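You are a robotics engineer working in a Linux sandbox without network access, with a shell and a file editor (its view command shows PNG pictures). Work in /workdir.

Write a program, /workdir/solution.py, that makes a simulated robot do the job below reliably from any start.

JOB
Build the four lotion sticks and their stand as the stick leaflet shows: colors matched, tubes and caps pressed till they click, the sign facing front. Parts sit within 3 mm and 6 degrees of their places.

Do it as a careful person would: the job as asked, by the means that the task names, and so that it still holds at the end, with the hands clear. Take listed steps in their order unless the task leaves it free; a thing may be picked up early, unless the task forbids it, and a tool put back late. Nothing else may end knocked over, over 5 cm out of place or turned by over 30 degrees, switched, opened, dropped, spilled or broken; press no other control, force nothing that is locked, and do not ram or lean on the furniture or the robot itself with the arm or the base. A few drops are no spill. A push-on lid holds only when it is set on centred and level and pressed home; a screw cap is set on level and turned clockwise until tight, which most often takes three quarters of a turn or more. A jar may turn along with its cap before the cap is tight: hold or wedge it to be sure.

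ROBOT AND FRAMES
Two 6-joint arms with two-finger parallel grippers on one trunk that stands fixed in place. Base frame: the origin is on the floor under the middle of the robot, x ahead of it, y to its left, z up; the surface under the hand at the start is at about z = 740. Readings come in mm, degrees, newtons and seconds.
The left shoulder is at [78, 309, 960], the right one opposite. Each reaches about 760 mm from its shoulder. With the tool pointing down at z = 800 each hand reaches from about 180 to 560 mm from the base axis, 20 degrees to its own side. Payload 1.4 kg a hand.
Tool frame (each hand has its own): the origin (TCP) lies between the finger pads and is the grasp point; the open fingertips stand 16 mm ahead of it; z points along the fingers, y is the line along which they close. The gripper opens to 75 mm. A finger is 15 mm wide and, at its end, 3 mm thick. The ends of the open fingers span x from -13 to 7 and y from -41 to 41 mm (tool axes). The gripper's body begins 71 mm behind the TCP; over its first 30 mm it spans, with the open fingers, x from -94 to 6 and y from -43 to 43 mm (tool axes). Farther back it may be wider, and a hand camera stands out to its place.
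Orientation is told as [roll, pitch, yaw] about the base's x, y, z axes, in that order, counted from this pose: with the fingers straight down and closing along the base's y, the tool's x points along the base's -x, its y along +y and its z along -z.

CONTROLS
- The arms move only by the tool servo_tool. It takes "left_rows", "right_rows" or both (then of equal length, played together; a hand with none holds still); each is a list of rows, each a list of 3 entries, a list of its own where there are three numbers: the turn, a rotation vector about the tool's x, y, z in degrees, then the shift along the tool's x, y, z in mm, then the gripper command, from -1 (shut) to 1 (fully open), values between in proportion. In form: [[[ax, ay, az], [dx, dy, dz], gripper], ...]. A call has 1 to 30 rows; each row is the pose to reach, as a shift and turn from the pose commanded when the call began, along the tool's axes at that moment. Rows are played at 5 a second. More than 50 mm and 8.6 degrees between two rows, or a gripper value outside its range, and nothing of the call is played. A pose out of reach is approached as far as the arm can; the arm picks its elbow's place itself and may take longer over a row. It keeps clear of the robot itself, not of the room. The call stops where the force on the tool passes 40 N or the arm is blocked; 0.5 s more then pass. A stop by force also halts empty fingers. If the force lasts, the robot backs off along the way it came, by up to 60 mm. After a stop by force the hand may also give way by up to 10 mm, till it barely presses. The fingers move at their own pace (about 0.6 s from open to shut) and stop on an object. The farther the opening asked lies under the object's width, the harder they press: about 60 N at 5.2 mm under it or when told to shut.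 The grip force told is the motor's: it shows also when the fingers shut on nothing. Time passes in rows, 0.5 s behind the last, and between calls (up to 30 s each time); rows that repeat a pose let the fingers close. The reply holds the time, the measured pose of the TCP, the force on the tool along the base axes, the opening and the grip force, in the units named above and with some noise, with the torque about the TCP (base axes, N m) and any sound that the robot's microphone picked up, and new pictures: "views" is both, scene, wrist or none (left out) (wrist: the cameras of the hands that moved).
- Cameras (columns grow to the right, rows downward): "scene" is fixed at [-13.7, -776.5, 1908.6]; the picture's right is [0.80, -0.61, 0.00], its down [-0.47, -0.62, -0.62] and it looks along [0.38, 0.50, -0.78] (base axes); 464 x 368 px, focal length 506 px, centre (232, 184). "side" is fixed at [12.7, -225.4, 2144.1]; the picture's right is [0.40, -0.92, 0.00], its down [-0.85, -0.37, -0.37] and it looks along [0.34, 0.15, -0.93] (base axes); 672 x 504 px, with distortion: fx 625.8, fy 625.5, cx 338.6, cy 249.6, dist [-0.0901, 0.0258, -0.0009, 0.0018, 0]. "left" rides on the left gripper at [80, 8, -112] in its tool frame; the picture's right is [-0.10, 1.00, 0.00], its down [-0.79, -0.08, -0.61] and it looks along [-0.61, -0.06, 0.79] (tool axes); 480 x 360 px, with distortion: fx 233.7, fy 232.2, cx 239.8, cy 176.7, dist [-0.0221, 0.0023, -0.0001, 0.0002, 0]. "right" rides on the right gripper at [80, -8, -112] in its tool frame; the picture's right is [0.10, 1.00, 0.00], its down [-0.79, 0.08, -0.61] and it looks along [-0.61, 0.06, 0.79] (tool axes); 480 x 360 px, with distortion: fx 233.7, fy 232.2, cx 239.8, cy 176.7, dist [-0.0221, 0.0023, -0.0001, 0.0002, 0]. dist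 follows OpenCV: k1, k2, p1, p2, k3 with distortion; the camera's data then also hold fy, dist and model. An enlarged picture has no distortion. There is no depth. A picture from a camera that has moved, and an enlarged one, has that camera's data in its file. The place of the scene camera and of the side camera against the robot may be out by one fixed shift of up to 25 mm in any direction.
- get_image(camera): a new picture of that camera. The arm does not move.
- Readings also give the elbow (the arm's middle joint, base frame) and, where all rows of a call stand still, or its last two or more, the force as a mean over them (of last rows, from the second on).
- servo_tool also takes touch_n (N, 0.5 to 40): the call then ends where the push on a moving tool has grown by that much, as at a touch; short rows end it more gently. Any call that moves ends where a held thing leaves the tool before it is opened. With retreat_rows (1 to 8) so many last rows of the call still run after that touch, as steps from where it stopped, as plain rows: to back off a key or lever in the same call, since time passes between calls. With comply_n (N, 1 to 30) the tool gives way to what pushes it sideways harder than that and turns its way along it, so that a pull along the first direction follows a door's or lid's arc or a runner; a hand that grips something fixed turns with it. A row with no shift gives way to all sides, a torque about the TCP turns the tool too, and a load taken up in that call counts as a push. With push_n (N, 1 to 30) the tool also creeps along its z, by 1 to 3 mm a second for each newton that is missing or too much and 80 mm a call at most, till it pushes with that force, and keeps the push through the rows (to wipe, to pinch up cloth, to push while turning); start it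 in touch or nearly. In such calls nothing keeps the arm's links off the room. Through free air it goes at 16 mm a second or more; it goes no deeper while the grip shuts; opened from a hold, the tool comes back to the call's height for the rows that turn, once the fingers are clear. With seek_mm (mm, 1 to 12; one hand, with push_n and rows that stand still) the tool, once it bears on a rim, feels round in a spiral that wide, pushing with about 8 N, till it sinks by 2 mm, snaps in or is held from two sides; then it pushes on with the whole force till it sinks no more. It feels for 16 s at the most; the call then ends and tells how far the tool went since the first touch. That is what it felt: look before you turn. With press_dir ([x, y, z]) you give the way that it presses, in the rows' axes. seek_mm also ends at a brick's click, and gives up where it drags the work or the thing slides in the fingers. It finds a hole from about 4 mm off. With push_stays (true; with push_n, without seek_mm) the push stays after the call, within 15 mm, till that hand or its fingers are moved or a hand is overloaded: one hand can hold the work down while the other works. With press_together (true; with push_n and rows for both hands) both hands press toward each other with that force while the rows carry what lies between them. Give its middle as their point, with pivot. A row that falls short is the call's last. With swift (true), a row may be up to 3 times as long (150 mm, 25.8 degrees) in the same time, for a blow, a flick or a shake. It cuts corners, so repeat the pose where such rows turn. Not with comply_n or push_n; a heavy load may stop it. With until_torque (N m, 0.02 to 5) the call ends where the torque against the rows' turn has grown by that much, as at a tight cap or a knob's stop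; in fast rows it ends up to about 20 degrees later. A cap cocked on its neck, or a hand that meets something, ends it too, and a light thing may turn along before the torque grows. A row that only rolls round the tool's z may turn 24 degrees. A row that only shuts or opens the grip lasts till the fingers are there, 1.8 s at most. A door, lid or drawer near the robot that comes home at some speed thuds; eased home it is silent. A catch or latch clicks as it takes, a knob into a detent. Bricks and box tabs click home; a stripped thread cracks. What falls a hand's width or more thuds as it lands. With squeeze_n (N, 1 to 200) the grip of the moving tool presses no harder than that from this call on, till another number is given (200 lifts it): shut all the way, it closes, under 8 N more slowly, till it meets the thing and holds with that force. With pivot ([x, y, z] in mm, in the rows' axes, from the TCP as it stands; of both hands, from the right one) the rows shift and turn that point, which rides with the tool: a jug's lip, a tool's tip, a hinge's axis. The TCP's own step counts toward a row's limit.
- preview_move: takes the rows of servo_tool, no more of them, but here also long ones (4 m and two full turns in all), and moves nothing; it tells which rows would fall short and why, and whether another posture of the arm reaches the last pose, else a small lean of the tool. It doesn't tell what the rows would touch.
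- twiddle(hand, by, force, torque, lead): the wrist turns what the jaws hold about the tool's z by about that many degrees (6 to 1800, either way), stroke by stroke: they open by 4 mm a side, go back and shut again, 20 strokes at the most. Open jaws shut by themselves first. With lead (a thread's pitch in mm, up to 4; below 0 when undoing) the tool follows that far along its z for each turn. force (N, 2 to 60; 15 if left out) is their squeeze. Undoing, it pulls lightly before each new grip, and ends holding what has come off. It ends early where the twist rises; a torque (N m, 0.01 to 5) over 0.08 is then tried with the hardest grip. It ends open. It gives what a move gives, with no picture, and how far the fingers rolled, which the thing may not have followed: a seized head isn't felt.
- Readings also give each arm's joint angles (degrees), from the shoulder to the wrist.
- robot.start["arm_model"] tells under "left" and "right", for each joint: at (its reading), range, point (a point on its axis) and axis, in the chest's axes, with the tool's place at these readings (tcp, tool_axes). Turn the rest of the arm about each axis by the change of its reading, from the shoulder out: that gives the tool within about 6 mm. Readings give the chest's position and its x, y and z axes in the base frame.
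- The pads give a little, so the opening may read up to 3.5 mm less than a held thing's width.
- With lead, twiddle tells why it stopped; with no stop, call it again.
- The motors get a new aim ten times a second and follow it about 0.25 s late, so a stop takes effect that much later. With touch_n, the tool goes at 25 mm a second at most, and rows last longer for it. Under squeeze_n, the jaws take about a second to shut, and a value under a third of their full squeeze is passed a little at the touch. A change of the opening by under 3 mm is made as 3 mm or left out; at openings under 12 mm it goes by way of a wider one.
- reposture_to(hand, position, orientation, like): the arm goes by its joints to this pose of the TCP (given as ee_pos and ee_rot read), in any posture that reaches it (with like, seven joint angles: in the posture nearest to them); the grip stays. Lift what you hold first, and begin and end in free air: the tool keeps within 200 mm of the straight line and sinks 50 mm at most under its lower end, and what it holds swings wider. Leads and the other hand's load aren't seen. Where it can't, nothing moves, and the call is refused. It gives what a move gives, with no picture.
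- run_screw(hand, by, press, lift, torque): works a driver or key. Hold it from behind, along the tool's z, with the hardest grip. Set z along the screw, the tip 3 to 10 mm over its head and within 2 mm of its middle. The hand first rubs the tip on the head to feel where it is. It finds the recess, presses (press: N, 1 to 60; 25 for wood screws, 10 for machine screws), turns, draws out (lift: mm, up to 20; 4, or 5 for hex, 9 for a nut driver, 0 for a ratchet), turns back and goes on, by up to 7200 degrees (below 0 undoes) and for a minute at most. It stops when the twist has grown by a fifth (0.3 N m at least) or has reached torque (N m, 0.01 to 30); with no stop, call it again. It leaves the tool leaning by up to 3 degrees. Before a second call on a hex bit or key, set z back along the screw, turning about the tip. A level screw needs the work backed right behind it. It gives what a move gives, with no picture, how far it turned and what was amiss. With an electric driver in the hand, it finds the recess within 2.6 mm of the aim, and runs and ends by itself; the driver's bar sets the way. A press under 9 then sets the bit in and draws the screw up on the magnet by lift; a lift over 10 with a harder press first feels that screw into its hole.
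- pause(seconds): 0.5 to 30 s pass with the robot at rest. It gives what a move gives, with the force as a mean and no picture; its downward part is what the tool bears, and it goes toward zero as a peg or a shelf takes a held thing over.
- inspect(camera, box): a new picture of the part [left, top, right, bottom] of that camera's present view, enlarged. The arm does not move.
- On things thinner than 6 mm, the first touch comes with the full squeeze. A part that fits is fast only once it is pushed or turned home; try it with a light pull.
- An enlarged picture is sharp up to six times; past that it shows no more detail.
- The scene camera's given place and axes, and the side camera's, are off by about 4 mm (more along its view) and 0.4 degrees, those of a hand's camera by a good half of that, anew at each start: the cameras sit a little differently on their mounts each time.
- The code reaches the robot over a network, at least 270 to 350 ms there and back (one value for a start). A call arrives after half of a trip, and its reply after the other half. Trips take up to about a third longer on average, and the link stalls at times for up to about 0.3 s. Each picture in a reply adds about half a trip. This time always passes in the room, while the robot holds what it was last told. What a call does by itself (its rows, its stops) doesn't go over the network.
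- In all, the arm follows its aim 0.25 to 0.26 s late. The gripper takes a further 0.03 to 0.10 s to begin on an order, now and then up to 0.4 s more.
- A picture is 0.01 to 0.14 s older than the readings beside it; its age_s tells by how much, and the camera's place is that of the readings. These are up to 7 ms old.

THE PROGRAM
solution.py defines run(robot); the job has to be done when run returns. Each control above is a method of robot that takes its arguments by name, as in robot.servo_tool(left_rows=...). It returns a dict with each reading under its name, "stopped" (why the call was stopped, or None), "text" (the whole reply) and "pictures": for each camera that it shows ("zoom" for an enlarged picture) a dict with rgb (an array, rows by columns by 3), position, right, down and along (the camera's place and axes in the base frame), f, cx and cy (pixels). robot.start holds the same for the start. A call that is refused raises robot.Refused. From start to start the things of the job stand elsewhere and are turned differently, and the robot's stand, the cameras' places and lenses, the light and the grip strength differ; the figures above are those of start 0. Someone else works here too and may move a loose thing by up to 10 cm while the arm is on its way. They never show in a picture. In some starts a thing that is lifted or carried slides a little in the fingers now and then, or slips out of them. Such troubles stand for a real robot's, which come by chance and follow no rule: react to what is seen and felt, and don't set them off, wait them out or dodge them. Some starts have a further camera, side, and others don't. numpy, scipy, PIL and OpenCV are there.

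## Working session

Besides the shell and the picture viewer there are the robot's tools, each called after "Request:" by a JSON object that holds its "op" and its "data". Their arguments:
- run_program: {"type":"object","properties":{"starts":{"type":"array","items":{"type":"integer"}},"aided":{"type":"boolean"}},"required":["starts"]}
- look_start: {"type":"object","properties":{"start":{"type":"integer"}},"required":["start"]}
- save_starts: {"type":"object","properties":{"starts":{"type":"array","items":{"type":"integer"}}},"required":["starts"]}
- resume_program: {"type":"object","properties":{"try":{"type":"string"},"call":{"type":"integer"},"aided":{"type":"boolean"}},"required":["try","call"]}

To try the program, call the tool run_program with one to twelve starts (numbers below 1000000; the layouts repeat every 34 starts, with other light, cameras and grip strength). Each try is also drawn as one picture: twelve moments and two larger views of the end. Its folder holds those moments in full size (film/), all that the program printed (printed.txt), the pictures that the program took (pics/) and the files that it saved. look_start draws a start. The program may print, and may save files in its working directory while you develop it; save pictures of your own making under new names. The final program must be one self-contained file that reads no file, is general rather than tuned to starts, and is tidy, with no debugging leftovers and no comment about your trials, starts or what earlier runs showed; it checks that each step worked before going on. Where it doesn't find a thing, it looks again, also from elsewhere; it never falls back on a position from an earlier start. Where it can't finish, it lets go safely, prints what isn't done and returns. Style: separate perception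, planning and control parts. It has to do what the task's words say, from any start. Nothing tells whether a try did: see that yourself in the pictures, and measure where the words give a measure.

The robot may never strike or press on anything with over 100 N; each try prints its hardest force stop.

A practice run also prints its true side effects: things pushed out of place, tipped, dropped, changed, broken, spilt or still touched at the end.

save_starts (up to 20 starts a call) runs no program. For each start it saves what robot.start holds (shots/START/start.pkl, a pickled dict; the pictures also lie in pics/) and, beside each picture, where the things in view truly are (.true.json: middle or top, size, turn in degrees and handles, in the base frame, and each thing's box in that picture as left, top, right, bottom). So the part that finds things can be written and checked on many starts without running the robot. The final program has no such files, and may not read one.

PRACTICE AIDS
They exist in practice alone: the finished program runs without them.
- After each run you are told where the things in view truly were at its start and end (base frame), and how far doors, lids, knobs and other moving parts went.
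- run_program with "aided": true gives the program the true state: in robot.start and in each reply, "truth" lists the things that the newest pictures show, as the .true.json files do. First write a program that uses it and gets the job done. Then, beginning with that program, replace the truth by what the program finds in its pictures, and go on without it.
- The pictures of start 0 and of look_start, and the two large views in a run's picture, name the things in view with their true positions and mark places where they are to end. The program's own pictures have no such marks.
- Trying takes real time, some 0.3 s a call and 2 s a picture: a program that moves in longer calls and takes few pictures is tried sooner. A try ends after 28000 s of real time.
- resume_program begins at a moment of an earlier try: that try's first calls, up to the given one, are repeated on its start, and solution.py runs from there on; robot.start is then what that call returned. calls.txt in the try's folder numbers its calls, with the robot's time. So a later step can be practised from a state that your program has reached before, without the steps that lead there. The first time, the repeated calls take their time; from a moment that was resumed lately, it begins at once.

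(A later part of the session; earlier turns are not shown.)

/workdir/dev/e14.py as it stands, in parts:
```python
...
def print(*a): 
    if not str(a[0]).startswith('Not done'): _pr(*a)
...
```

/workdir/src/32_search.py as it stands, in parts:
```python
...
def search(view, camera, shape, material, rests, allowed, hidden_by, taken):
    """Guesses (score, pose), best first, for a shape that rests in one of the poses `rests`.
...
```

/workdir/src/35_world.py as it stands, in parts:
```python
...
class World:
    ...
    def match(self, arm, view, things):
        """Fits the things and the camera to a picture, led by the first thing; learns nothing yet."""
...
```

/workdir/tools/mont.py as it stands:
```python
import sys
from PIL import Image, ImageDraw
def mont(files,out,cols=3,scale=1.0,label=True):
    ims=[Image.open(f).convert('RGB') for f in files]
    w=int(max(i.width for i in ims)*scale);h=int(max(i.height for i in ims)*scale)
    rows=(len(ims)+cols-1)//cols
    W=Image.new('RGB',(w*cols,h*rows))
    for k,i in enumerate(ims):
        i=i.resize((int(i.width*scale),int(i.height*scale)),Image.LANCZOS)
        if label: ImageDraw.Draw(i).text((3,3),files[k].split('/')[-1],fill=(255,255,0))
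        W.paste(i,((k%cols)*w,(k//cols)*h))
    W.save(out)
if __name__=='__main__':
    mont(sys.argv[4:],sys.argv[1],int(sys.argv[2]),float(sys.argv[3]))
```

```bash
cd /workdir && python3 tools/mont.py /tmp/m.png 3 1 runs/047_start39/fit/{0808,0825,1179,1197,1229,1234}.jpg
```

```text
(no output)
```

View /tmp/m.png

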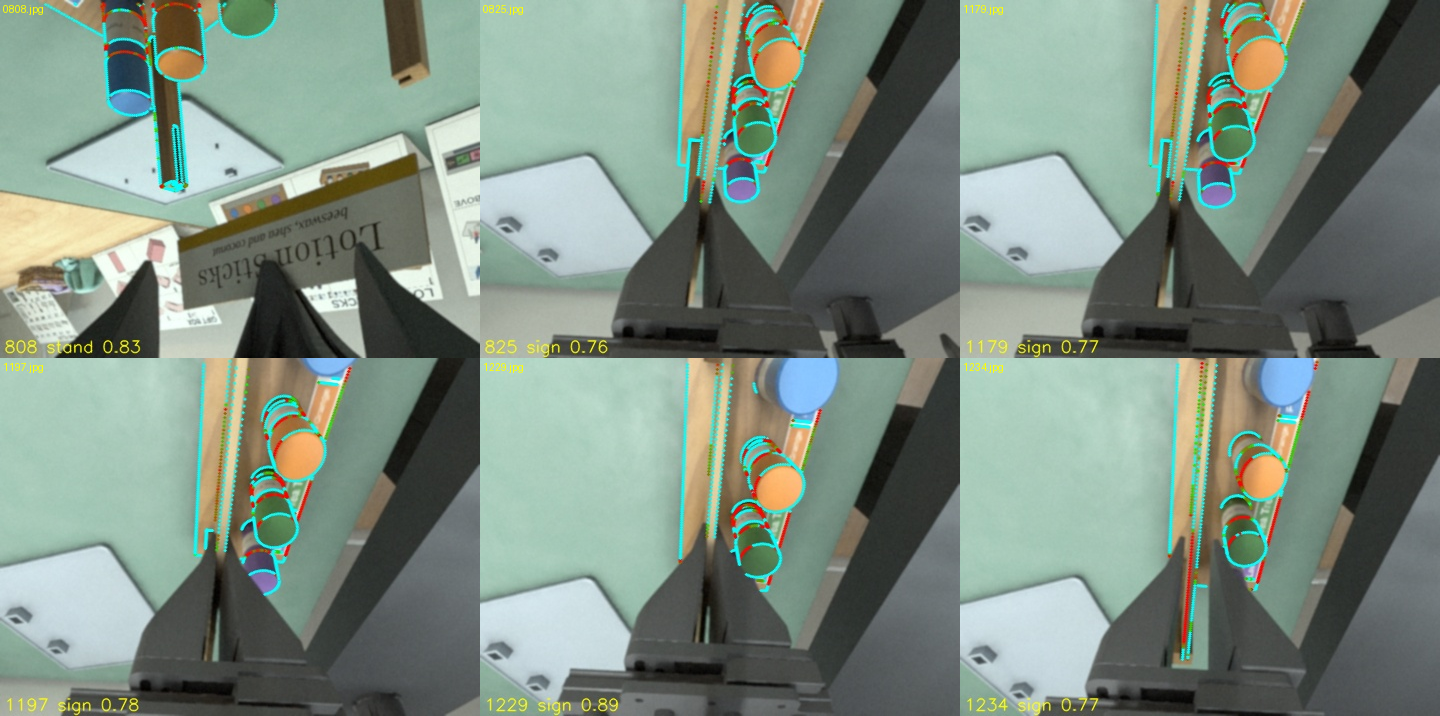

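```bash
cd /workdir && awk '/===== second post/{f=1} /===== sign/{f=0} f' runs/047_start52/dev.txt | grep -v "   fit\|  [LR] n=" | cut -c1-170 | head -90
```

```text
[688 1013s] ===== second post left tilt 38 headings -6 -91
[705 1040s] held [ 73.9   0.  100.4] [-0.3  0.   0. ] 15.5
[709 1047s] carry second post 11 [-2.2  0.3 56.4] [-1.4  0.5  0.1] grasp [59.8 -0.1 84.9] F [ 3.6 -3.2  0.5]
[714 1053s] add_eye second post 22 [-2.2  2.8 58.5] [-0.4  0.4 -0.4] grasp [60.3 -0.1 82.1] F [-0.4  0.9  0.7]
[718 1060s] aim second post 22 [-0.4 -1.9 20.3] [-0.4 -0.  -0.2] grasp [61.  -0.3 83.5] F [-0.4 -0.5  1.8]
[721 1065s] aim second post 22 [-0.5 -2.3 20.6] [-0.8 -0.  -0.6] grasp [61.4 -0.5 84.8] F [ 0.  -1.4  0.9]
[724 1070s] aim second post 22 [-0.5 -2.2 20.6] [-0.2 -0.  -1.1] grasp [62.4 -0.6 86. ] F [-0.5 -0.1  1.3]
[727 1074s] aim second post 22 [-0.4 -1.6 20. ] [-0.2  0.1 -0.6] grasp [63.1 -0.6 86.8] F [ 1.5 -1.8  1.2]
[730 1078s] aim second post 22 [-0.6 -2.3 20.7] [-0.6  0.3 -0.6] grasp [63.1 -0.8 88.5] F [-0.2 -1.9  1.6]
[733 1083s] aim second post 22 [-0.6 -1.6 20.3] [-0.1 -0.4 -0.6] grasp [64.4 -0.8 89.6] F [-0.4 -1.9  0.2]
[736 1088s] aim second post 22 [-0.6 -2.1 20.6] [-0.4  0.1 -0.7] grasp [64.6 -0.9 91.2] F [-3.3  2.7  0.5]
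[739 1092s] aim second post 22 [-0.3 -6.2 46.7] [-4.4  0.  -0.2] grasp [47.  -1.2 76. ] F [ 0.6 -2.5  5.3]
[742 1100s] dip second post 22 [-0.2 -2.6 14.9] [ 2.2  0.8 -1.6] grasp [67.9 -1.9 81.6] F [-2.6  5.3 22.7]
[745 1105s] enter second post 22 [ 0.1 -1.  19.5] [ 2.4  0.8 -2.6] grasp [66.5 -1.8 77.8] F [-4.7  5.3  6.7]
[748 1109s] aim second post 22 [-0.1  0.  20.2] [-0.  -0.6 -0.7] grasp [64.4 -1.9 78.6] F [-2.6  2.6  3.7]
[751 1113s] dip second post 22 [-0.3 -1.3 19.4] [-0.1 -0.3 -0.9] grasp [64.8 -2.4 78.4] F [ 0.7 -0.3 12.1]
[754 1116s] enter second post 22 [-0.6 -1.5 19.5] [-0.2 -0.1 -1.2] grasp [64.5 -2.5 79. ] F [-1.8  1.5 -0.9]
[757 1121s] aim second post 22 [ 0.3  0.6 20.1] [-0.1 -0.5 -0.8] grasp [63.  -2.5 80.3] F [ 3.3 -5.2  0.6]
[760 1125s] dip second post 22 [-0.7 -1.2 19.4] [-0.2 -0.6 -2. ] grasp [62.9 -2.7 80. ] F [-0.6  0.6  6. ]
[763 1128s] enter second post 22 [-0.9 -1.8 20. ] [-0.6 -0.7 -2.8] grasp [61.6 -2.5 81.2] F [-2.3  2.5 -3.4]
[766 1133s] aim second post 32 [ 0.5 -0.5 21.8] [-0.  -1.3 -2.4] grasp [60.9 -2.3 83.1] F [ 2.7 -2.1  2.4]
[769 1138s] aim second post 22 [-0.7 -0.7 20. ] [-0.3 -0.2 -1.8] grasp [60.3 -2.4 84.3] F [ 1.5 -0.5  2.9]
[772 1143s] aim second post 22 [-0.5 -0.2 19.6] [-0.1 -0.1 -1.4] grasp [60.2 -2.3 84.7] F [-0.9  2.6  2. ]
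[775 1146s] dip second post 22 [-0.8 -1.  19.4] [ 0.4 -0.3 -2.1] grasp [60.7 -2.5 84.1] F [3.1 3.5 5. ]
[778 1150s] enter second post 22 [-0.8 -1.6 19.7] [ 0.1 -0.2 -2.3] grasp [60.  -2.5 84.8] F [ 0.6  2.7 -2.8]
[781 1154s] aim second post 32 [-1.6 -2.3 19.1] [-0.4  0.6 -2.8] grasp [57.3 -2.  87.3] F [ 3.7 -1.3 -1.3]
[784 1160s] aim second post 32 [-1.4 -1.7 20.3] [-0.   0.1 -3.4] grasp [56.4 -1.7 87.8] F [ 2.8 -2.4 -2. ]
[787 1166s] aim second post 22 [ 2.5 -7.8  1.8] [-2.9 -0.8 -0.8] grasp [ 57.9  -1.  108.3] F [ 1.4 -0.3 -1.8]
[791 1172s] aim second post 32 [-3.3 -4.4 28.8] [-3.7 -1.7 -2.2] grasp [ 54.8  -0.1 110.8] F [ 1.4 -2.4  0.9]
[794 1178s] aim second post 22 [-0.7 -2.4 25.2] [-0.5 -0.2 -0.4] grasp [ 54.7  -0.1 110.8] F [-2.4  3.7 -1.1]
[797 1183s] aim second post 22 [-0.2 -0.2 23.4] [-0.4 -0.3 -0.6] grasp [ 53.7  -0.1 110.7] F [-0.7  0.8 -0.1]
[800 1187s] dip second post 22 [-0.2 -0.5 17.9] [-0.7 -0.4 -1.2] grasp [ 53.8  -0.2 110.4] F [ 0.8 -1.7  6.3]
[803 1190s] dip second post 22 [-0.2 -0.8 17.9] [-0.4 -0.2 -1.4] grasp [ 55.5  -0.4 109.2] F [-0.1  0.1  7.8]
[806 1194s] enter second post 22 [ 0.6 -1.7 21.3] [-0.6 -0.4 -1.9] grasp [ 55.5  -0.6 109.2] F [ 1.3 -2.5  0.5]
[809 1198s] aim second post 22 [-2.2  1.9 23.6] [0.3 0.3 0.3] grasp [ 55.5  -0.6 109.2] F [0.2 0.2 1.1]
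[812 1203s] aim second post 22 [-0.1  0.9 19.5] [ 0.  -0.1  0. ] grasp [ 55.1  -0.6 109.4] F [-0.2  0.1  1.3]
[815 1206s] dip second post 22 [-0.1  1.1 19.4] [0.4 0.  0.1] grasp [ 56.7  -0.7 108.2] F [-3.4  3.2  5.1]
[818 1210s] enter second post 22 [ 0.7  0.1 22.8] [ 0.7  0.1 -0.1] grasp [ 57.9  -0.8 108. ] F [-3.2  2.8 -0.9]
[821 1214s] aim second post 22 [-1.8  1.7 21.2] [0.1 0.1 0.1] grasp [ 57.   -0.9 108.4] F [ 1.7 -2.6  0.8]
[824 1219s] aim second post 22 [ 0.   0.5 22.3] [-0.1 -0.1  0. ] grasp [ 56.9  -0.9 108.4] F [ 1.4 -1.1  0.2]
[827 1223s] dip second post 22 [ 0.9  0.8 19.2] [ 0.5  0.  -0. ] grasp [ 58.9  -0.8 107.3] F [ 1.5 -2.1  7.1]
[830 1227s] enter second post 22 [ 2.4 -1.5 24.1] [ 0.2 -0.2  0.2] grasp [ 58.8  -0.8 107.5] F [-2.5  3.6 -2.6]
[833 1232s] aim second post 22 [-0.9  2.2 21.3] [0.2 0.2 0.4] grasp [ 58.3  -0.8 107.7] F [ 0.5 -0.6  0.6]
[836 1236s] aim second post 22 [ 0.6 -0.9 22.7] [-0.  -0.   0.3] grasp [ 58.1  -0.8 107.8] F [-0.8  0.5  0.8]
[839 1241s] aim second post 22 [-1.1  0.  21. ] [-0.1 -0.1 -0.1] grasp [ 57.9  -0.8 107.8] F [ 0.4 -1.6  1.9]
[842 1244s] dip second post 22 [-0.7  0.1 19.3] [ 0.4  0.  -0. ] grasp [ 60.1  -0.8 106.6] F [ 2.4 -2.6  6.5]
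[845 1248s] enter second post 22 [-1.2  0.7 21.2] [0.5 0.1 0.1] grasp [ 60.   -0.7 106.9] F [-1.1  0.4 -0.7]
[845 1248s] TROUBLE the second post doesn't go in ['place', 'g', 'assemble', 'fit', 'enter']
[848 1256s] SAVED recover848 after call 848
[848 1256s] ===== second post left tilt 31 headings -63 -63
[848 1256s] held [ 60.2  -0.9 107.6] [0. 0. 0.] 15.2
[854 1261s] carry second post 11 [-2.3  3.  33. ] [ 0.8  0.5 -0.2] grasp [ 60.3  -0.9 107.3] F [ 3.  -4.9 -0.1]
[859 1268s] add_eye second post 22 [-2.1  3.7 34.2] [-0.  0. -0.] grasp [ 60.3  -0.8 106.6] F [ 1.5 -1.7  0.3]
[862 1274s] aim second post 22 [-0.9 -1.  26. ] [-0.3  0.   0.2] grasp [ 60.4  -0.7 106.4] F [ 1.  -1.5  0.2]
[865 1278s] aim second post 22 [ 0.1 -0.4 21.6] [0.  0.1 0.3] grasp [ 60.2  -0.7 106.6] F [-1.7  1.4  0.5]
[868 1282s] dip second post 22 [ 0.1 -0.4 18.3] [0.3 0.3 0.4] grasp [ 62.3  -0.8 105.3] F [ 2.3 -3.3  6.7]
[871 1286s] enter second post 22 [ 1.  -1.7 23.1] [0.2 0.2 0.7] grasp [ 62.3  -0.8 105.4] F [-1.5  2.4 -0.7]
[874 1290s] aim second post 22 [-2.6  3.9 20.4] [0.6 0.1 0.4] grasp [ 62.   -0.7 105.5] F [ 2.2 -2.9  0.1]
[877 1295s] aim second post 22 [ 0.9 -1.3 23.8] [ 0.1 -0.2  0.5] grasp [ 62.2  -0.7 105.3] F [-1.7  1.2  1.4]
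[880 1300s] aim second post 22 [ 0.6  1.2 19.4] [0.  0.1 0.2] grasp [ 62.2  -0.7 105.4] F [ 4.1 -4.3  1. ]
[883 1304s] aim second post 22 [ 0.4 -0.6 22.6] [-0.1 -0.1  0.4] grasp [ 62.1  -0.7 105.3] F [-2.2  2.6  0.7]
[886 1308s] dip second post 22 [ 0.2 -0.6 17.5] [-0.3 -0.1  0.5] grasp [ 62.   -0.6 105.3] F [ 0.8 -1.7  1.1]
[889 1312s] dip second post 22 [ 0.3 -0.7 15.8] [-0.3 -0.   0.7] grasp [ 61.9  -0.7 105.4] F [-2.   1.3  0.9]
[892 1316s] lower second post 22 [ 0.3 -0.6  1.3] [-0.  -0.   0.6] grasp [ 61.7  -0.6 105.6] F [ 0.2 -1.6  0.8]
[895 1320s] press second post 22 [ 0.4 -0.5 -0.5] [ 0.2 -0.   0.9] grasp [ 62.6  -0.7 104.9] F [ 1.  -1.6  6.9]
[901 1327s] slot second post True -87
[901 1327s] PLACED False second post on stand [100.4  35.3  10.2] lean 0.3 yaw -86.6 lands 32 dips 10 cpu 189
[901 1327s] SAVED second_post after call 901
[901 1327s] ===== second post right tilt 15 headings 115 21
[914 1350s] held [ 35.2  -1.2 127.9] [ 2.4  0.5 -0. ] 15.2
[918 1355s] carry second post 11 [ 6.4  4.4 34. ] [ 2.1 -3.6  0.1] grasp [ 25.8  -1.  134.3] F [ 1.6  1.6 -0.3]
[923 1361s] add_eye second post 22 [ 1.8  3.  33.4] [ 1.5 -1.8  0.7] grasp [ 30.5  -0.8 133.2] F [ 2.5 -2.7  0.7]
[926 1367s] aim second post 22 [ 2.4 -1.3 27.4] [-0.5 -1.1 -0.9] grasp [ 29.9  -1.1 132.1] F [0.2 0.7 0.5]
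[929 1371s] aim second post 22 [-0.  -0.6 19.5] [-0.2  0.4 -0.4] grasp [ 30.8  -1.2 132.3] F [-0.2 -0.2  1.1]
[932 1374s] dip second post 22 [ 0.1 -0.7 15.4] [-0.1  0.3 -0.3] grasp [ 30.7  -1.2 132.6] F [-0.5  0.   0.5]
[935 1378s] lower second post 22 [0.4 0.5 1.2] [0.  0.1 0. ] grasp [ 31.   -1.1 132.5] F [-0.4 -0.6  1.5]
[938 1382s] press second post 22 [ 0.2  0.5 -9.6] [-0.   0.1  0.1] grasp [ 31.   -1.  132.3] F [ 0.5 -0.9  1.9]
[944 1389s] slot second post True -180
[944 1389s] PLACED True second post on stand [100.1  35.3  11.2] lean 0.2 yaw -179.9 lands 2 dips 1 cpu 199
[944 1389s] SAVED second_post after call 944
```

```bash
cd /workdir && grep "^\[70[5-9] " runs/047_start52/dev.txt | cut -c1-200; for s in 35 39 41 44 52 53; do echo == $s; grep -h "^\[[0-9]* [0-9]*s\] \(held\|carry .* post\|add_eye .* post\|PLACED.*post\|=====.*post\)" runs/047_start$s/dev.txt | awk '/=====.*post/{f=1} f' | cut -c1-150; done
```

```text
[705 1040s]   fit466 sPos:0.65 (1) seen 0.66 [ 0.  0.  0.  0.  0. -0.] [-1.8  0.2  0.2  0.1  0.3  0. ]
[705 1040s]   fit467 sPos:0.65 (1) seen 0.66 [-0.  0.  0. -0. -0.  0.] [-0.3  0.  -6.3 -0.2 -1.  -0. ]
[705 1040s]   fit468 sPos:0.66 (1) seen 0.66 [ 0.  0.  0.  0. -0. -0.] [-2.9  0.4 -5.2  0.1  0.7 -0. ]
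[705 1040s]   fit469 sPos:0.65 (1) seen 0.64 [ 0.  0.  0.  0.  0. -0.] [-1.1  0.1  0.3 -0.  -0.4 -0. ]
[705 1040s]   fit470 sPos:0.66 (1) seen 0.79 [ 0.1  0.   0.  -0.   0.  -0. ] [-1.8  0.2  0.5  0.1  0.2 -0. ]
[705 1040s]   fit471 sPos:0.64 (1) seen 0.65 [ 0.  0.  0.  0. -0. -0.] [-1.1  0.1 -1.3 -0.  -0.4 -0. ]
[705 1040s]   fit472 sPos:0.76 (1) seen 0.63 [ 0.1  0.   0.  -0.   0.  -0. ] [-0.4  0.   1.8 -0.1 -0.5 -0. ]
[705 1040s]   fit473 sPos:0.65 (1) seen 0.66 [-0.  0. -0.  0. -0. -0.] [ -1.5   0.3 -20.7   0.1   0.2  -0. ]
[705 1040s] held [ 73.9   0.  100.4] [-0.3  0.   0. ] 15.5
[707 1047s]   L n=21 [-306.8 -492.2    2.6] err [-1.7  1.1 -1.8] at [ 326.7 -118.5  913.1] F [ 3.6 -3.2  0.5] w 15.5 34.8 
[708 1047s]   fit474 Sta:0.83 bDia:0.00 bTub:0.49 bCap:0.74 (6) seen 0.05 [-0.1  0.2  0.4  0.3  0.2  0.1] [ 0.1 -0.1  0.4 -0.1 -0.  -0. ]
[708 1047s]   fit475 Sta:0.83 bCap:0.74 sPos:0.65 Sig:0.75 (4) seen 0.05 [-0.1  0.2  0.4  0.3  0.2  0.1] [ 0.1 -0.1  0.4 -0.  -0.  -0. ]
[709 1047s]   fit476 sPos:0.72 (1) seen 0.66 [ 0.  0. -0.  0.  0.  0.] [ 0.  -0.1  0.1 -0.2 -0.   0. ]
[709 1047s]   fit477 sPos:0.60 (1) seen 0.65 [ 0.  0.  0. -0.  0.  0.] [-0.  -0.5 -0.3 -0.4 -0.   0. ]
[709 1047s]   fit478 sPos:0.53 (1) seen 0.70 [ 0.  0. -0.  0. -0.  0.] [-0.  -0.2 -0.  -0.2 -0.  -0. ]
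[709 1047s]   fit479 sPos:0.62 (1) seen 0.64 [ 0.  0. -0.  0.  0.  0.] [ 0.  -0.2  0.1 -0.2 -0.   0. ]
[709 1047s]   fit480 sPos:0.79 (1) seen 0.67 [ 0.  0. -0.  0. -0.  0.] [-0.  -0.7  0.  -0.5  0.  -0. ]
[709 1047s]   fit481 sPos:0.66 (1) seen 0.65 [-0.  0.  0. -0.  0.  0.] [-0.  -1.1 -0.7 -1.   0.   0. ]
[709 1047s]   fit482 sPos:0.79 (1) seen 0.63 [ 0.  0. -0.  0. -0.  0.] [-0.  -0.7  0.  -0.5  0.   0. ]
[709 1047s]   fit483 sPos:0.79 Sta:0.62 bCap:0.78 bTub:0.57 (5) seen 0.65 [-0.  -0.1  0.2  0.1  0.   0. ] [-0.1 -2.5  5.7 -2.4  0.1  0. ]
[709 1047s]   fit484 sPos:0.79 Sta:0.62 bCap:0.78 bTub:0.57 (4) seen 0.65 [-0.  -0.1  0.2  0.1  0.   0. ] [-0.1 -2.5  5.7 -2.4  0.1  0. ]
[709 1047s] carry second post 11 [-2.2  0.3 56.4] [-1.4  0.5  0.1] grasp [59.8 -0.1 84.9] F [ 3.6 -3.2  0.5]
== 35
[604 860s] ===== first post left tilt 30 headings -7 0
[621 883s] held [ 58.4   0.7 113.8] [ 0.3  0.3 -0. ] 15.3
[625 888s] carry first post 01 [ 0.1 -1.1 35.5] [ 0.   0.5 -0. ] grasp [ 58.5   0.8 113.9] F [ 2.7 -1.9 -0.2]
[630 896s] add_eye first post 12 [-2.7 -0.6 38.9] [ 0.2  0.8 -0.2] grasp [ 59.4   1.  110.5] F [1.9 1.  0.1]
[654 937s] PLACED True first post on stand [-99.7  35.4  10.1] lean 0.1 yaw -0.1 lands 3 dips 1 cpu 136
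[654 937s] ===== second post left tilt 30 headings -9 -90
[671 962s] held [ 59.1   0.4 112.4] [-0.4  0.2 -0. ] 15.3
[675 967s] carry second post 11 [-3.3  6.4 32.1] [1.9 0.5 0.4] grasp [ 59.7   0.5 112.1] F [ 3.3 -5.1  0.5]
[680 973s] add_eye second post 22 [-3.5  6.5 32.5] [ 1.4  0.5 -0.1] grasp [ 59.4   0.4 111.9] F [1.1 0.1 1.1]
[704 1006s] PLACED False second post on stand [100.4  35.2  10.4] lean 0.2 yaw -89.2 lands 3 dips 1 cpu 149
[704 1006s] ===== second post right tilt 8 headings 91 0
[717 1027s] held [ 14.5   0.1 125.8] [ 0.  -0.1 -0. ] 15.3
[721 1034s] carry second post 11 [-2.4  3.2 38.8] [0.4 0.1 0.5] grasp [ 14.7   0.1 126.1] F [-0.1 -0.6  1. ]
[726 1041s] add_eye second post 22 [-3.5  2.7 39.6] [0.3 0.2 0.2] grasp [ 15.2   0.  125.2] F [1.3 0.  0.5]
[747 1069s] PLACED True second post on stand [100.3  35.1  10.5] lean 0.2 yaw -179.3 lands 2 dips 1 cpu 160
[764 1098s] held [ 9.5  0.1 56.1] [-0.1  1.3  0. ] 3.2
== 39
[696 1010s] ===== first post left tilt 30 headings 17 0
[713 1034s] held [ 55.9   1.  115.9] [ 1.   0.5 -0. ] 15.4
[717 1040s] carry first post 11 [-1.   3.2 33.4] [ 0.5  1.2 -0.3] grasp [ 55.8   1.  117.6] F [ 1.9 -1.7  0.6]
[722 1046s] add_eye first post 22 [-4.2  2.9 31.9] [ 0.3  2.2 -1. ] grasp [ 58.9   0.8 117. ] F [-0.7 -0.1  1.1]
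[755 1090s] PLACED True first post on stand [-99.9  35.4   9.8] lean 0.2 yaw 0.4 lands 4 dips 2 cpu 140
[755 1090s] ===== second post left tilt 22 headings 20 -90
[769 1113s] held [ 40.3   0.3 116.4] [-0.4  0.1 -0. ] 15.4
[773 1120s] carry second post 11 [-0.4 -0.2 26.4] [-0.8  0.6  0.6] grasp [ 40.   -0.1 123. ] F [ 2.5 -2.5  0. ]
[778 1126s] add_eye second post 22 [-0.9  0.2 26.4] [-0.8  0.8 -0.2] grasp [ 40.2  -0.4 122.7] F [ 2.2 -0.3  1.4]
[811 1174s] PLACED False second post on stand [100.   35.2  10.4] lean 0.3 yaw -89.2 lands 6 dips 1 cpu 155
[811 1174s] ===== second post right tilt 8 headings 91 0
[828 1200s] held [ 15.2  -0.5 126.7] [ 0.3  0.2 -0. ] 15.4
[832 1206s] carry second post 11 [-0.6  0.7 40. ] [ 0.1  0.4 -0.1] grasp [ 15.2  -0.8 127.2] F [1.4 1.5 0.8]
[837 1213s] add_eye second post 22 [-1.7 -0.  41.5] [-0.   0.2 -0.2] grasp [ 15.5  -0.8 126.1] F [ 0.9 -0.3  1.6]
[858 1241s] PLACED True second post on stand [100.1  35.3  10.1] lean 0.0 yaw -179.5 lands 2 dips 1 cpu 166
[876 1270s] held [10.4  0.1 57.2] [-0.1  0.9 -0. ] 3.3
== 41
[642 947s] ===== first post left tilt 22 headings 3 0
[658 971s] held [ 40.4   0.4 119.8] [0.2 0.2 0. ] 15.4
[662 975s] carry first post 11 [-3.5  1.3 33.5] [ 0.2  1.1 -0.3] grasp [ 40.5   0.3 119.8] F [ 3.3 -3.4  0.6]
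[667 982s] add_eye first post 22 [-4.2  1.3 34.8] [ 0.2  1.  -0.7] grasp [ 40.9   0.3 119. ] F [3.3 0.6 0.4]
[685 1005s] PLACED True first post on stand [-99.6  35.3  10.1] lean 0.1 yaw 0.3 lands 1 dips 1 cpu 131
[685 1005s] ===== second post left tilt 30 headings 3 -90
[701 1030s] held [ 59.8  -0.4 115.5] [ 0.6 -0.2 -0. ] 15.4
[705 1036s] carry second post 11 [ 0.4  9.3 35.8] [3.7 0.1 0.5] grasp [ 60.8  -0.4 110.6] F [ 2.3 -2.8  1. ]
[710 1042s] add_eye second post 22 [ 0.4  9.9 36.3] [3.1 0.  0. ] grasp [ 60.8  -0.4 110.1] F [ 1.7 -1.1 -0.1]
[728 1068s] PLACED False second post on stand [100.1  35.3  10.7] lean 0.2 yaw -89.7 lands 1 dips 1 cpu 142
[728 1068s] ===== second post right tilt 8 headings 90 0
[744 1092s] held [ 14.   -0.2 126.7] [ 0.1  0.1 -0. ] 15.4
[748 1099s] carry second post 11 [-4.1  2.9 38.2] [0.3 0.2 0.7] grasp [ 14.1  -0.3 127.1] F [0.1 0.3 0.4]
[753 1106s] add_eye second post 22 [-5.5  2.2 39.7] [0.3 0.1 0.3] grasp [ 14.7  -0.3 125.8] F [-4.5  1.7 -0.7]
[780 1144s] PLACED True second post on stand [100.4  35.1  10.3] lean 0.1 yaw -179.5 lands 4 dips 1 cpu 155
[794 1171s] held [10.2 -0.  53.7] [0.1 0.7 0.2] 3.4
== 44
[651 969s] ===== first post left tilt 30 headings 1 1
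[665 990s] held [ 55.3   0.3 114.4] [ 0.8  0.1 -0. ] 15.3
[669 995s] carry first post 11 [-4.  6. 36.] [ 0.4  2.  -1. ] grasp [ 55.6   0.4 113.6] F [ 2.3 -1.8  0.3]
[674 1002s] add_eye first post 22 [-5.8  6.2 38.5] [ 0.5  2.4 -1.3] grasp [ 56.2   0.4 111.1] F [ 2.2 -0.1  0.6]
[695 1030s] PLACED True first post on stand [-100.2   35.3   10. ] lean 0.1 yaw -0.0 lands 2 dips 1 cpu 130
[695 1030s] ===== second post left tilt 30 headings 4 -89
[708 1052s] held [ 66.5   0.4 125. ] [ 0.1  0.2 -0. ] 15.3
[712 1058s] carry second post 11 [ 1.9  4.1 31.1] [0.9 0.1 0.1] grasp [ 66.4   0.3 125.2] F [ 2.6 -3.4  0.5]
[717 1064s] add_eye second post 22 [ 1.9  6.6 32.1] [ 1.5  0.2 -0.4] grasp [ 67.8   0.2 123.9] F [ 1.6 -0.9  0. ]
[801 1182s] PLACED False second post on stand [99.9 35.1 10.4] lean 0.1 yaw -87.5 lands 16 dips 4 cpu 162
[801 1182s] ===== second post right tilt 8 headings 94 2
[814 1204s] held [ 13.2   0.4 127. ] [-0.1 -0.2 -0.1] 15.3
[818 1211s] carry second post 11 [-2.9  3.6 39.9] [0.5 0.  0.1] grasp [ 13.1   0.3 127.2] F [-0.2  0.5  1.4]
[823 1218s] add_eye second post 22 [-4.3  3.1 41. ] [ 0.5  0.  -0.1] grasp [ 13.6   0.3 126.1] F [ 3.7 -1.   1.1]
[847 1250s] PLACED True second post on stand [100.6  35.   10.3] lean 0.2 yaw -179.0 lands 2 dips 1 cpu 174
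[864 1280s] held [10.5  0.1 54.1] [-0.  -0.6  0.2] 3.1
== 52
[638 943s] ===== first post left tilt 30 headings -8 -1
[652 965s] held [ 61.9   0.2 110.8] [-0.2  0.1 -0. ] 15.2
[656 970s] carry first post 11 [-9.1  3.5 37.2] [ 0.2  1.2 -0.7] grasp [ 63.3   0.2 110.3] F [ 3.  -3.6  0.1]
[661 976s] add_eye first post 22 [-11.2   4.6  40.3] [ 0.5  1.1 -0.8] grasp [ 63.6   0.2 108.4] F [ 2.5  0.7 -0.6]
[688 1013s] PLACED True first post on stand [-99.7  35.3  10.1] lean 0.2 yaw 0.1 lands 4 dips 1 cpu 116
[688 1013s] ===== second post left tilt 38 headings -6 -91
[705 1040s] held [ 73.9   0.  100.4] [-0.3  0.   0. ] 15.5
[709 1047s] carry second post 11 [-2.2  0.3 56.4] [-1.4  0.5  0.1] grasp [59.8 -0.1 84.9] F [ 3.6 -3.2  0.5]
[714 1053s] add_eye second post 22 [-2.2  2.8 58.5] [-0.4  0.4 -0.4] grasp [60.3 -0.1 82.1] F [-0.4  0.9  0.7]
[848 1256s] ===== second post left tilt 31 headings -63 -63
[848 1256s] held [ 60.2  -0.9 107.6] [0. 0. 0.] 15.2
[854 1261s] carry second post 11 [-2.3  3.  33. ] [ 0.8  0.5 -0.2] grasp [ 60.3  -0.9 107.3] F [ 3.  -4.9 -0.1]
[859 1268s] add_eye second post 22 [-2.1  3.7 34.2] [-0.  0. -0.] grasp [ 60.3  -0.8 106.6] F [ 1.5 -1.7  0.3]
[901 1327s] PLACED False second post on stand [100.4  35.3  10.2] lean 0.3 yaw -86.6 lands 32 dips 10 cpu 189
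[901 1327s] ===== second post right tilt 15 headings 115 21
[914 1350s] held [ 35.2  -1.2 127.9] [ 2.4  0.5 -0. ] 15.2
[918 1355s] carry second post 11 [ 6.4  4.4 34. ] [ 2.1 -3.6  0.1] grasp [ 25.8  -1.  134.3] F [ 1.6  1.6 -0.3]
[923 1361s] add_eye second post 22 [ 1.8  3.  33.4] [ 1.5 -1.8  0.7] grasp [ 30.5  -0.8 133.2] F [ 2.5 -2.7  0.7]
[944 1389s] PLACED True second post on stand [100.1  35.3  11.2] lean 0.2 yaw -179.9 lands 2 dips 1 cpu 199
[961 1416s] held [10.7  0.  59. ] [ 0.   0.7 -0. ] 3.3
== 53
[637 970s] ===== first post left tilt 30 headings -9 1
[654 996s] held [ 62.1  -0.2 116.3] [-0.  -0.1 -0. ] 15.3
[658 1002s] carry first post 11 [-4.8  1.  36. ] [ 0.5  1.1 -0.8] grasp [ 62.1  -0.2 116.4] F [ 2.4 -2.8  0.1]
[663 1008s] add_eye first post 22 [-7.8  1.9 38.9] [ 0.8  1.8 -0.9] grasp [ 63.4  -0.  114. ] F [2.2 0.7 0.1]
[684 1037s] PLACED True first post on stand [-100.2   35.4   10.1] lean 0.2 yaw -0.1 lands 2 dips 1 cpu 121
[684 1037s] ===== second post left tilt 30 headings -11 -89
[699 1062s] held [ 61.4   1.1 116. ] [ 0.4  0.5 -0. ] 15.3
[703 1067s] carry second post 11 [-2.4  3.1 34. ] [2.7 0.7 0.5] grasp [ 61.7   1.1 112.2] F [ 4.1 -5.9  0.7]
[708 1074s] add_eye second post 22 [-2.4  3.7 34.9] [2.6 0.7 0.1] grasp [ 61.8   1.  111.4] F [ 2.1 -1.4  0. ]
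[750 1137s] PLACED False second post on stand [100.1  35.1  10.4] lean 0.1 yaw -87.8 lands 6 dips 2 cpu 141
[750 1137s] ===== second post right tilt 8 headings 93 1
[763 1159s] held [ 14.9  -0.1 125.1] [ 0.1  0.  -0.1] 15.3
[767 1166s] carry second post 11 [-2.6  3.9 38.8] [0.5 0.3 0.1] grasp [ 14.6  -0.2 125.5] F [-1.1 -1.9  1.4]
[772 1174s] add_eye second post 22 [-3.9  3.4 40. ] [ 0.5  0.3 -0.1] grasp [ 15.1  -0.3 124.6] F [-5.6  1.4 -2. ]
[808 1227s] PLACED True second post on stand [100.5  35.1  10.6] lean 0.0 yaw -178.6 lands 7 dips 1 cpu 158
[826 1262s] held [ 9.7 -0.  56.5] [0.1 1.1 0.2] 3.1
```

```bash
cd /workdir && awk '/===== second post/{f=1} /PLACED False/{f=0} f' runs/047_start44/dev.txt | awk '/PLACED/{exit} {print}' | sed -n '1,400p' | grep -v "  [R] n=" | cut -c1-190 | awk '/^\[70[5-8] /{print;next} !/   fit/ && !/  L n=/{print}' | head -60
```

```text
[695 1030s] ===== second post left tilt 30 headings 4 -89
[705 1048s]   L n=2 [0. 0. 0.] squeeze_n=12 err [-0.7  0.7 -0.7] at [617.8 304.  869.6] F [1.8 0.1 0.4] w 15.5 15.2 
[706 1050s]   L n=6 [ 0.1 -0.  40. ] squeeze_n=40 err [-0.3 -2.8  1.2] at [617.8 301.  910.8] F [-8.7  0.  -1.8] w 15.3 32.6 
[707 1052s]   L n=2 [0. 0. 0.] squeeze_n=40 err [0.4 0.  0.5] at [618.2 301.  911.3] F [-5.1  0.2 -0.6] w 15.3 32.7 
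[708 1052s]   fit529 sPos:0.61 (1) seen 0.70 [-0.2  0.1  0.  -0.   0.   0. ] [-8.9  0.5 -4.3  0.1  4.6  0.1]
[708 1052s]   fit530 sPos:0.83 (1) seen 0.77 [-0.1  0.   0.  -0.  -0.  -0. ] [-0.8  0.4 -9.3  0.1 -0.3 -0. ]
[708 1052s]   fit531 sPos:0.51 (1) seen 0.68 [-0.3  0.1  0.1 -0.   0.   0.1] [-13.4  -0.1  -4.5  -0.3   6.5   0.1]
[708 1052s]   fit532 sPos:0.84 (1) seen 0.75 [-0.  0.  0. -0. -0. -0.] [-0.6  0.4 -2.7  0.2  0.  -0. ]
[708 1052s]   fit533 sPos:0.40 (1) seen 0.64 [-0.2  0.1  0.1 -0.   0.   0.1] [13.1  0.9  3.5  0.4 -6.9  0.1]
[708 1052s]   fit534 sPos:0.77 (1) seen 0.75 [ 0. -0. -0. -0.  0.  0.] [ 3.7  0.3  4.1  0.1 -1.5 -0. ]
[708 1052s]   fit535 sPos:0.50 (1) seen 0.62 [-0. -0.  0. -0. -0. -0.] [ 0.3  0.2 -0.5  0.1 -0.1 -0. ]
[708 1052s]   fit536 sPos:0.84 (1) seen 0.75 [-0.  0.  0. -0. -0. -0.] [-0.6  0.4 -2.8  0.2  0.1 -0. ]
[708 1052s] held [ 66.5   0.4 125. ] [ 0.1  0.2 -0. ] 15.3
[712 1058s] carry second post 11 [ 1.9  4.1 31.1] [0.9 0.1 0.1] grasp [ 66.4   0.3 125.2] F [ 2.6 -3.4  0.5]
[717 1064s] add_eye second post 22 [ 1.9  6.6 32.1] [ 1.5  0.2 -0.4] grasp [ 67.8   0.2 123.9] F [ 1.6 -0.9  0. ]
[720 1070s] aim second post 22 [ 0.5 -2.3 25.6] [ 0.  -0.  -0.2] grasp [ 67.1   0.2 124.3] F [ 1.  -0.9  0.6]
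[723 1074s] aim second post 22 [-1.8  1.  20.3] [ 0.   0.2 -0.3] grasp [ 67.1   0.2 124.3] F [ 1.  -1.5  1. ]
[726 1078s] aim second post 22 [-0.8 -0.7 20.2] [-0.1  0.2 -0.3] grasp [ 66.9   0.2 124.3] F [ 2.6 -3.5  0.9]
[729 1082s] aim second post 22 [-0.5 -0.3 22.6] [-0.2  0.1 -0.3] grasp [ 66.8   0.2 124.2] F [-2.6  1.6 -0.9]
[732 1087s] dip second post 22 [ 0.8 -2.  19.5] [-0.5 -0.1 -0.5] grasp [ 67.    0.2 124. ] F [ 1.7 -1.9  7.1]
[735 1090s] enter second post 22 [ 2.6 -4.4 23.5] [-0.7 -0.3 -0.7] grasp [ 67.1   0.2 124.1] F [-4.1  3.5 -1.1]
[738 1095s] aim second post 22 [-2.6  3.7 19.8] [0.5 0.5 0. ] grasp [ 67.    0.2 124.1] F [ 2.7 -5.2  1.8]
[741 1099s] aim second post 22 [-0.5  1.9 21.9] [ 0.4 -0.1 -0.1] grasp [ 67.7   0.3 123.8] F [ 1.3 -3.2  0.5]
[744 1104s] aim second post 22 [ 1.5 -1.7 22. ] [-0.1 -0.3 -0.2] grasp [ 67.2   0.3 124.1] F [ 1.  -3.   0.7]
[747 1109s] aim second post 22 [-1.4  1.4 20.4] [-0.   0.3 -0.1] grasp [ 67.6   0.3 125. ] F [-1.7  1.8 -0.5]
[750 1113s] aim second post 22 [ 1.3 -1.7 21.7] [-0.3 -0.2 -0. ] grasp [ 67.7   0.3 125.3] F [-0.8  1.1  0.6]
[753 1118s] aim second post 22 [-0.9  0.8 19.8] [ 0.1  0.  -0.1] grasp [ 67.7   0.4 125.4] F [ 1.3 -2.8 -0.2]
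[756 1121s] dip second post 22 [ 0.2  0.1 18.6] [ 0.1 -0.1 -0.2] grasp [ 68.1   0.5 125.3] F [-2.1  1.6  1. ]
[759 1124s] enter second post 22 [ 1.3 -1.6 23.5] [-0.1 -0.2 -0.3] grasp [ 67.9   0.4 125.5] F [-0.6 -0.5 -1.1]
[762 1129s] aim second post 22 [-2.2  2.6 21.2] [0.3 0.1 0. ] grasp [ 67.7   0.5 125.6] F [ 2.9 -3.2 -0.7]
[765 1134s] aim second post 22 [ 1.8 -0.5 23.6] [-0.1 -0.3 -0.3] grasp [ 67.7   0.5 125.5] F [0.8 0.1 0.3]
[768 1138s] aim second post 22 [ 0.2 -0.2 21.5] [ 0.   0.  -0.1] grasp [ 67.6   0.5 125.6] F [ 0.7 -2.5  0.3]
[771 1142s] dip second post 22 [-0.1  0.9 19.6] [-0.  -0.1 -0.2] grasp [ 68.2   0.5 124.8] F [ 2.2 -1.8  6.1]
[774 1146s] enter second post 22 [ 1.5 -1.6 22.8] [-0.2 -0.3 -0.2] grasp [ 68.1   0.4 125.4] F [-1.4 -0.1 -0.4]
[777 1151s] aim second post 22 [-1.6  1.9 22.1] [ 0.6  0.2 -0.1] grasp [ 68.6   0.5 125.2] F [ 1.9 -2.5  0.1]
[780 1155s] aim second post 22 [-1.   1.  20.3] [ 0.2  0.1 -0.1] grasp [ 68.4   0.5 125.3] F [ 2.4 -2.6  0.9]
[783 1159s] aim second post 22 [ 0.6 -0.6 23.7] [-0.2 -0.  -0. ] grasp [ 68.    0.5 125.4] F [-1.   1.4  1. ]
[786 1164s] dip second post 22 [ 0.1 -0.1 16.5] [-0.1  0.1 -0.1] grasp [ 68.1   0.5 125.2] F [-1.   0.9  1. ]
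[789 1167s] dip second post 22 [ 0.1 -0.4 15.4] [-0.2  0.1 -0.1] grasp [ 67.8   0.4 125.3] F [-0.1 -0.3  1.5]
[792 1171s] lower second post 22 [-0.1 -0.5  2. ] [-0.2  0.1 -0.1] grasp [ 67.8   0.5 125.2] F [-2.1  1.6  0.6]
[795 1175s] press second post 22 [-0.1 -0.2 -0.3] [ 0.3  0.1 -0.1] grasp [ 69.7   0.3 123.9] F [ 1.5 -1.7  4.6]
[801 1182s] slot second post True -88
[801 1182s] ===== second post right tilt 8 headings 94 2
[814 1204s] held [ 13.2   0.4 127. ] [-0.1 -0.2 -0.1] 15.3
[818 1211s] carry second post 11 [-2.9  3.6 39.9] [0.5 0.  0.1] grasp [ 13.1   0.3 127.2] F [-0.2  0.5  1.4]
[823 1218s] add_eye second post 22 [-4.3  3.1 41. ] [ 0.5  0.  -0.1] grasp [ 13.6   0.3 126.1] F [ 3.7 -1.   1.1]
[826 1224s] aim second post 22 [ 1.4 -2.5 19.8] [-0.3 -0.2 -0.6] grasp [ 13.5   0.3 126.1] F [1.  1.2 0.6]
[829 1228s] aim second post 22 [ 0.2 -0.9 21.1] [ 0.  -0.4 -0.3] grasp [ 13.6   0.2 126.1] F [1.4 1.5 0.9]
[832 1232s] dip second post 22 [ 0.4 -0.9 17.1] [ 0.  -0.4 -0.5] grasp [ 13.8   0.1 125.9] F [-0.3  0.4  1.7]
[835 1235s] dip second post 22 [ 0.5 -0.8 13.9] [-0.  -0.3 -0.7] grasp [ 13.9   0.  125.9] F [-0.7  1.   1.2]
[838 1239s] lower second post 22 [-0.3 -0.9  0.9] [-0.2  0.2 -0.2] grasp [ 13.9  -0.1 126. ] F [-0.8 -0.8  0.7]
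[841 1243s] press second post 22 [ 0.  -0.7 -0.6] [-0.3  0.3 -0.4] grasp [ 14.   -0.3 126. ] F [-2.3 -1.1  2.5]
[847 1250s] slot second post True -179
```

```bash
cd /workdir && cat > /tmp/aimstat.py <<'EOF'
import re,glob,numpy as np,collections
rows=collections.defaultdict(list)
for f in glob.glob('runs/0[34]*_start*/dev.txt'):
    if int(f.split('/')[1][:3])<34: continue
    prev=None;k=0;arm=None
    for l in open(f):
        m=re.search(r'===== .*? (left|right) tilt',l)
        if m: arm=m[1];prev=None
        m=re.match(r'\[\d+ \d+s\] (aim|enter|dip|carry|add_eye|come) (?:\w+ )?(\w+) \d+ \[(.*?)\] \[(.*?)\]',l)
        if not m: continue
        e=np.array(m[3].split(),float)
        if m[1]=='aim':
            if prev is not None: rows[(m[2],prev[0] if prev[0]!='aim' else 'aim%d'%min(k,2))].append((*prev[1][:2],*e[:2]))
            k+=1
        else: k=0
        prev=(m[1],e)
for key in sorted(rows):
    a=np.array(rows[key]);a=a[np.abs(a).max(1)<12]
    if len(a)<8: continue
    x,y=a[:,:2].ravel(),a[:,2:].ravel()
    print(key,len(a),'before rms %.1f after rms %.1f slope %.2f'%(np.sqrt(2*np.mean(x**2)),np.sqrt(2*np.mean(y**2)),x@y/(x@x)))
EOF
python3 /tmp/aimstat.py
```

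```text
('cap', 'add_eye') 89 before rms 1.2 after rms 1.3 slope 0.16
('cap', 'aim1') 63 before rms 1.7 after rms 0.9 slope -0.10
('cap', 'aim2') 21 before rms 1.3 after rms 0.8 slope -0.01
('cap', 'enter') 13 before rms 1.2 after rms 1.5 slope -0.85
('dial', 'aim1') 70 before rms 1.6 after rms 1.2 slope 0.02
('dial', 'aim2') 39 before rms 1.5 after rms 0.9 slope -0.15
('dial', 'carry') 48 before rms 3.6 after rms 1.6 slope -0.12
('dial', 'come') 48 before rms 3.1 after rms 1.3 slope -0.16
('post', 'add_eye') 69 before rms 6.2 after rms 2.2 slope -0.18
('post', 'aim1') 73 before rms 2.6 after rms 1.4 slope 0.06
('post', 'aim2') 95 before rms 2.0 after rms 1.9 slope 0.06
('post', 'enter') 20 before rms 2.5 after rms 2.7 slope -0.79
('refill', 'aim1') 78 before rms 2.2 after rms 1.1 slope -0.01
('refill', 'aim2') 40 before rms 1.5 after rms 0.9 slope -0.06
('refill', 'carry') 48 before rms 3.4 after rms 2.2 slope -0.41
('refill', 'come') 48 before rms 3.1 after rms 1.8 slope -0.24
('sign', 'aim1') 24 before rms 1.9 after rms 1.1 slope -0.22
('sign', 'aim2') 16 before rms 1.3 after rms 0.7 slope -0.19
('sign', 'come') 22 before rms 2.6 after rms 1.2 slope -0.02
('tube', 'aim1') 77 before rms 1.7 after rms 1.3 slope -0.09
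('tube', 'aim2') 51 before rms 1.8 after rms 1.3 slope -0.20
('tube', 'come') 100 before rms 1.5 after rms 1.5 slope -0.32
('tube', 'enter') 28 before rms 0.9 after rms 1.1 slope -0.62
```

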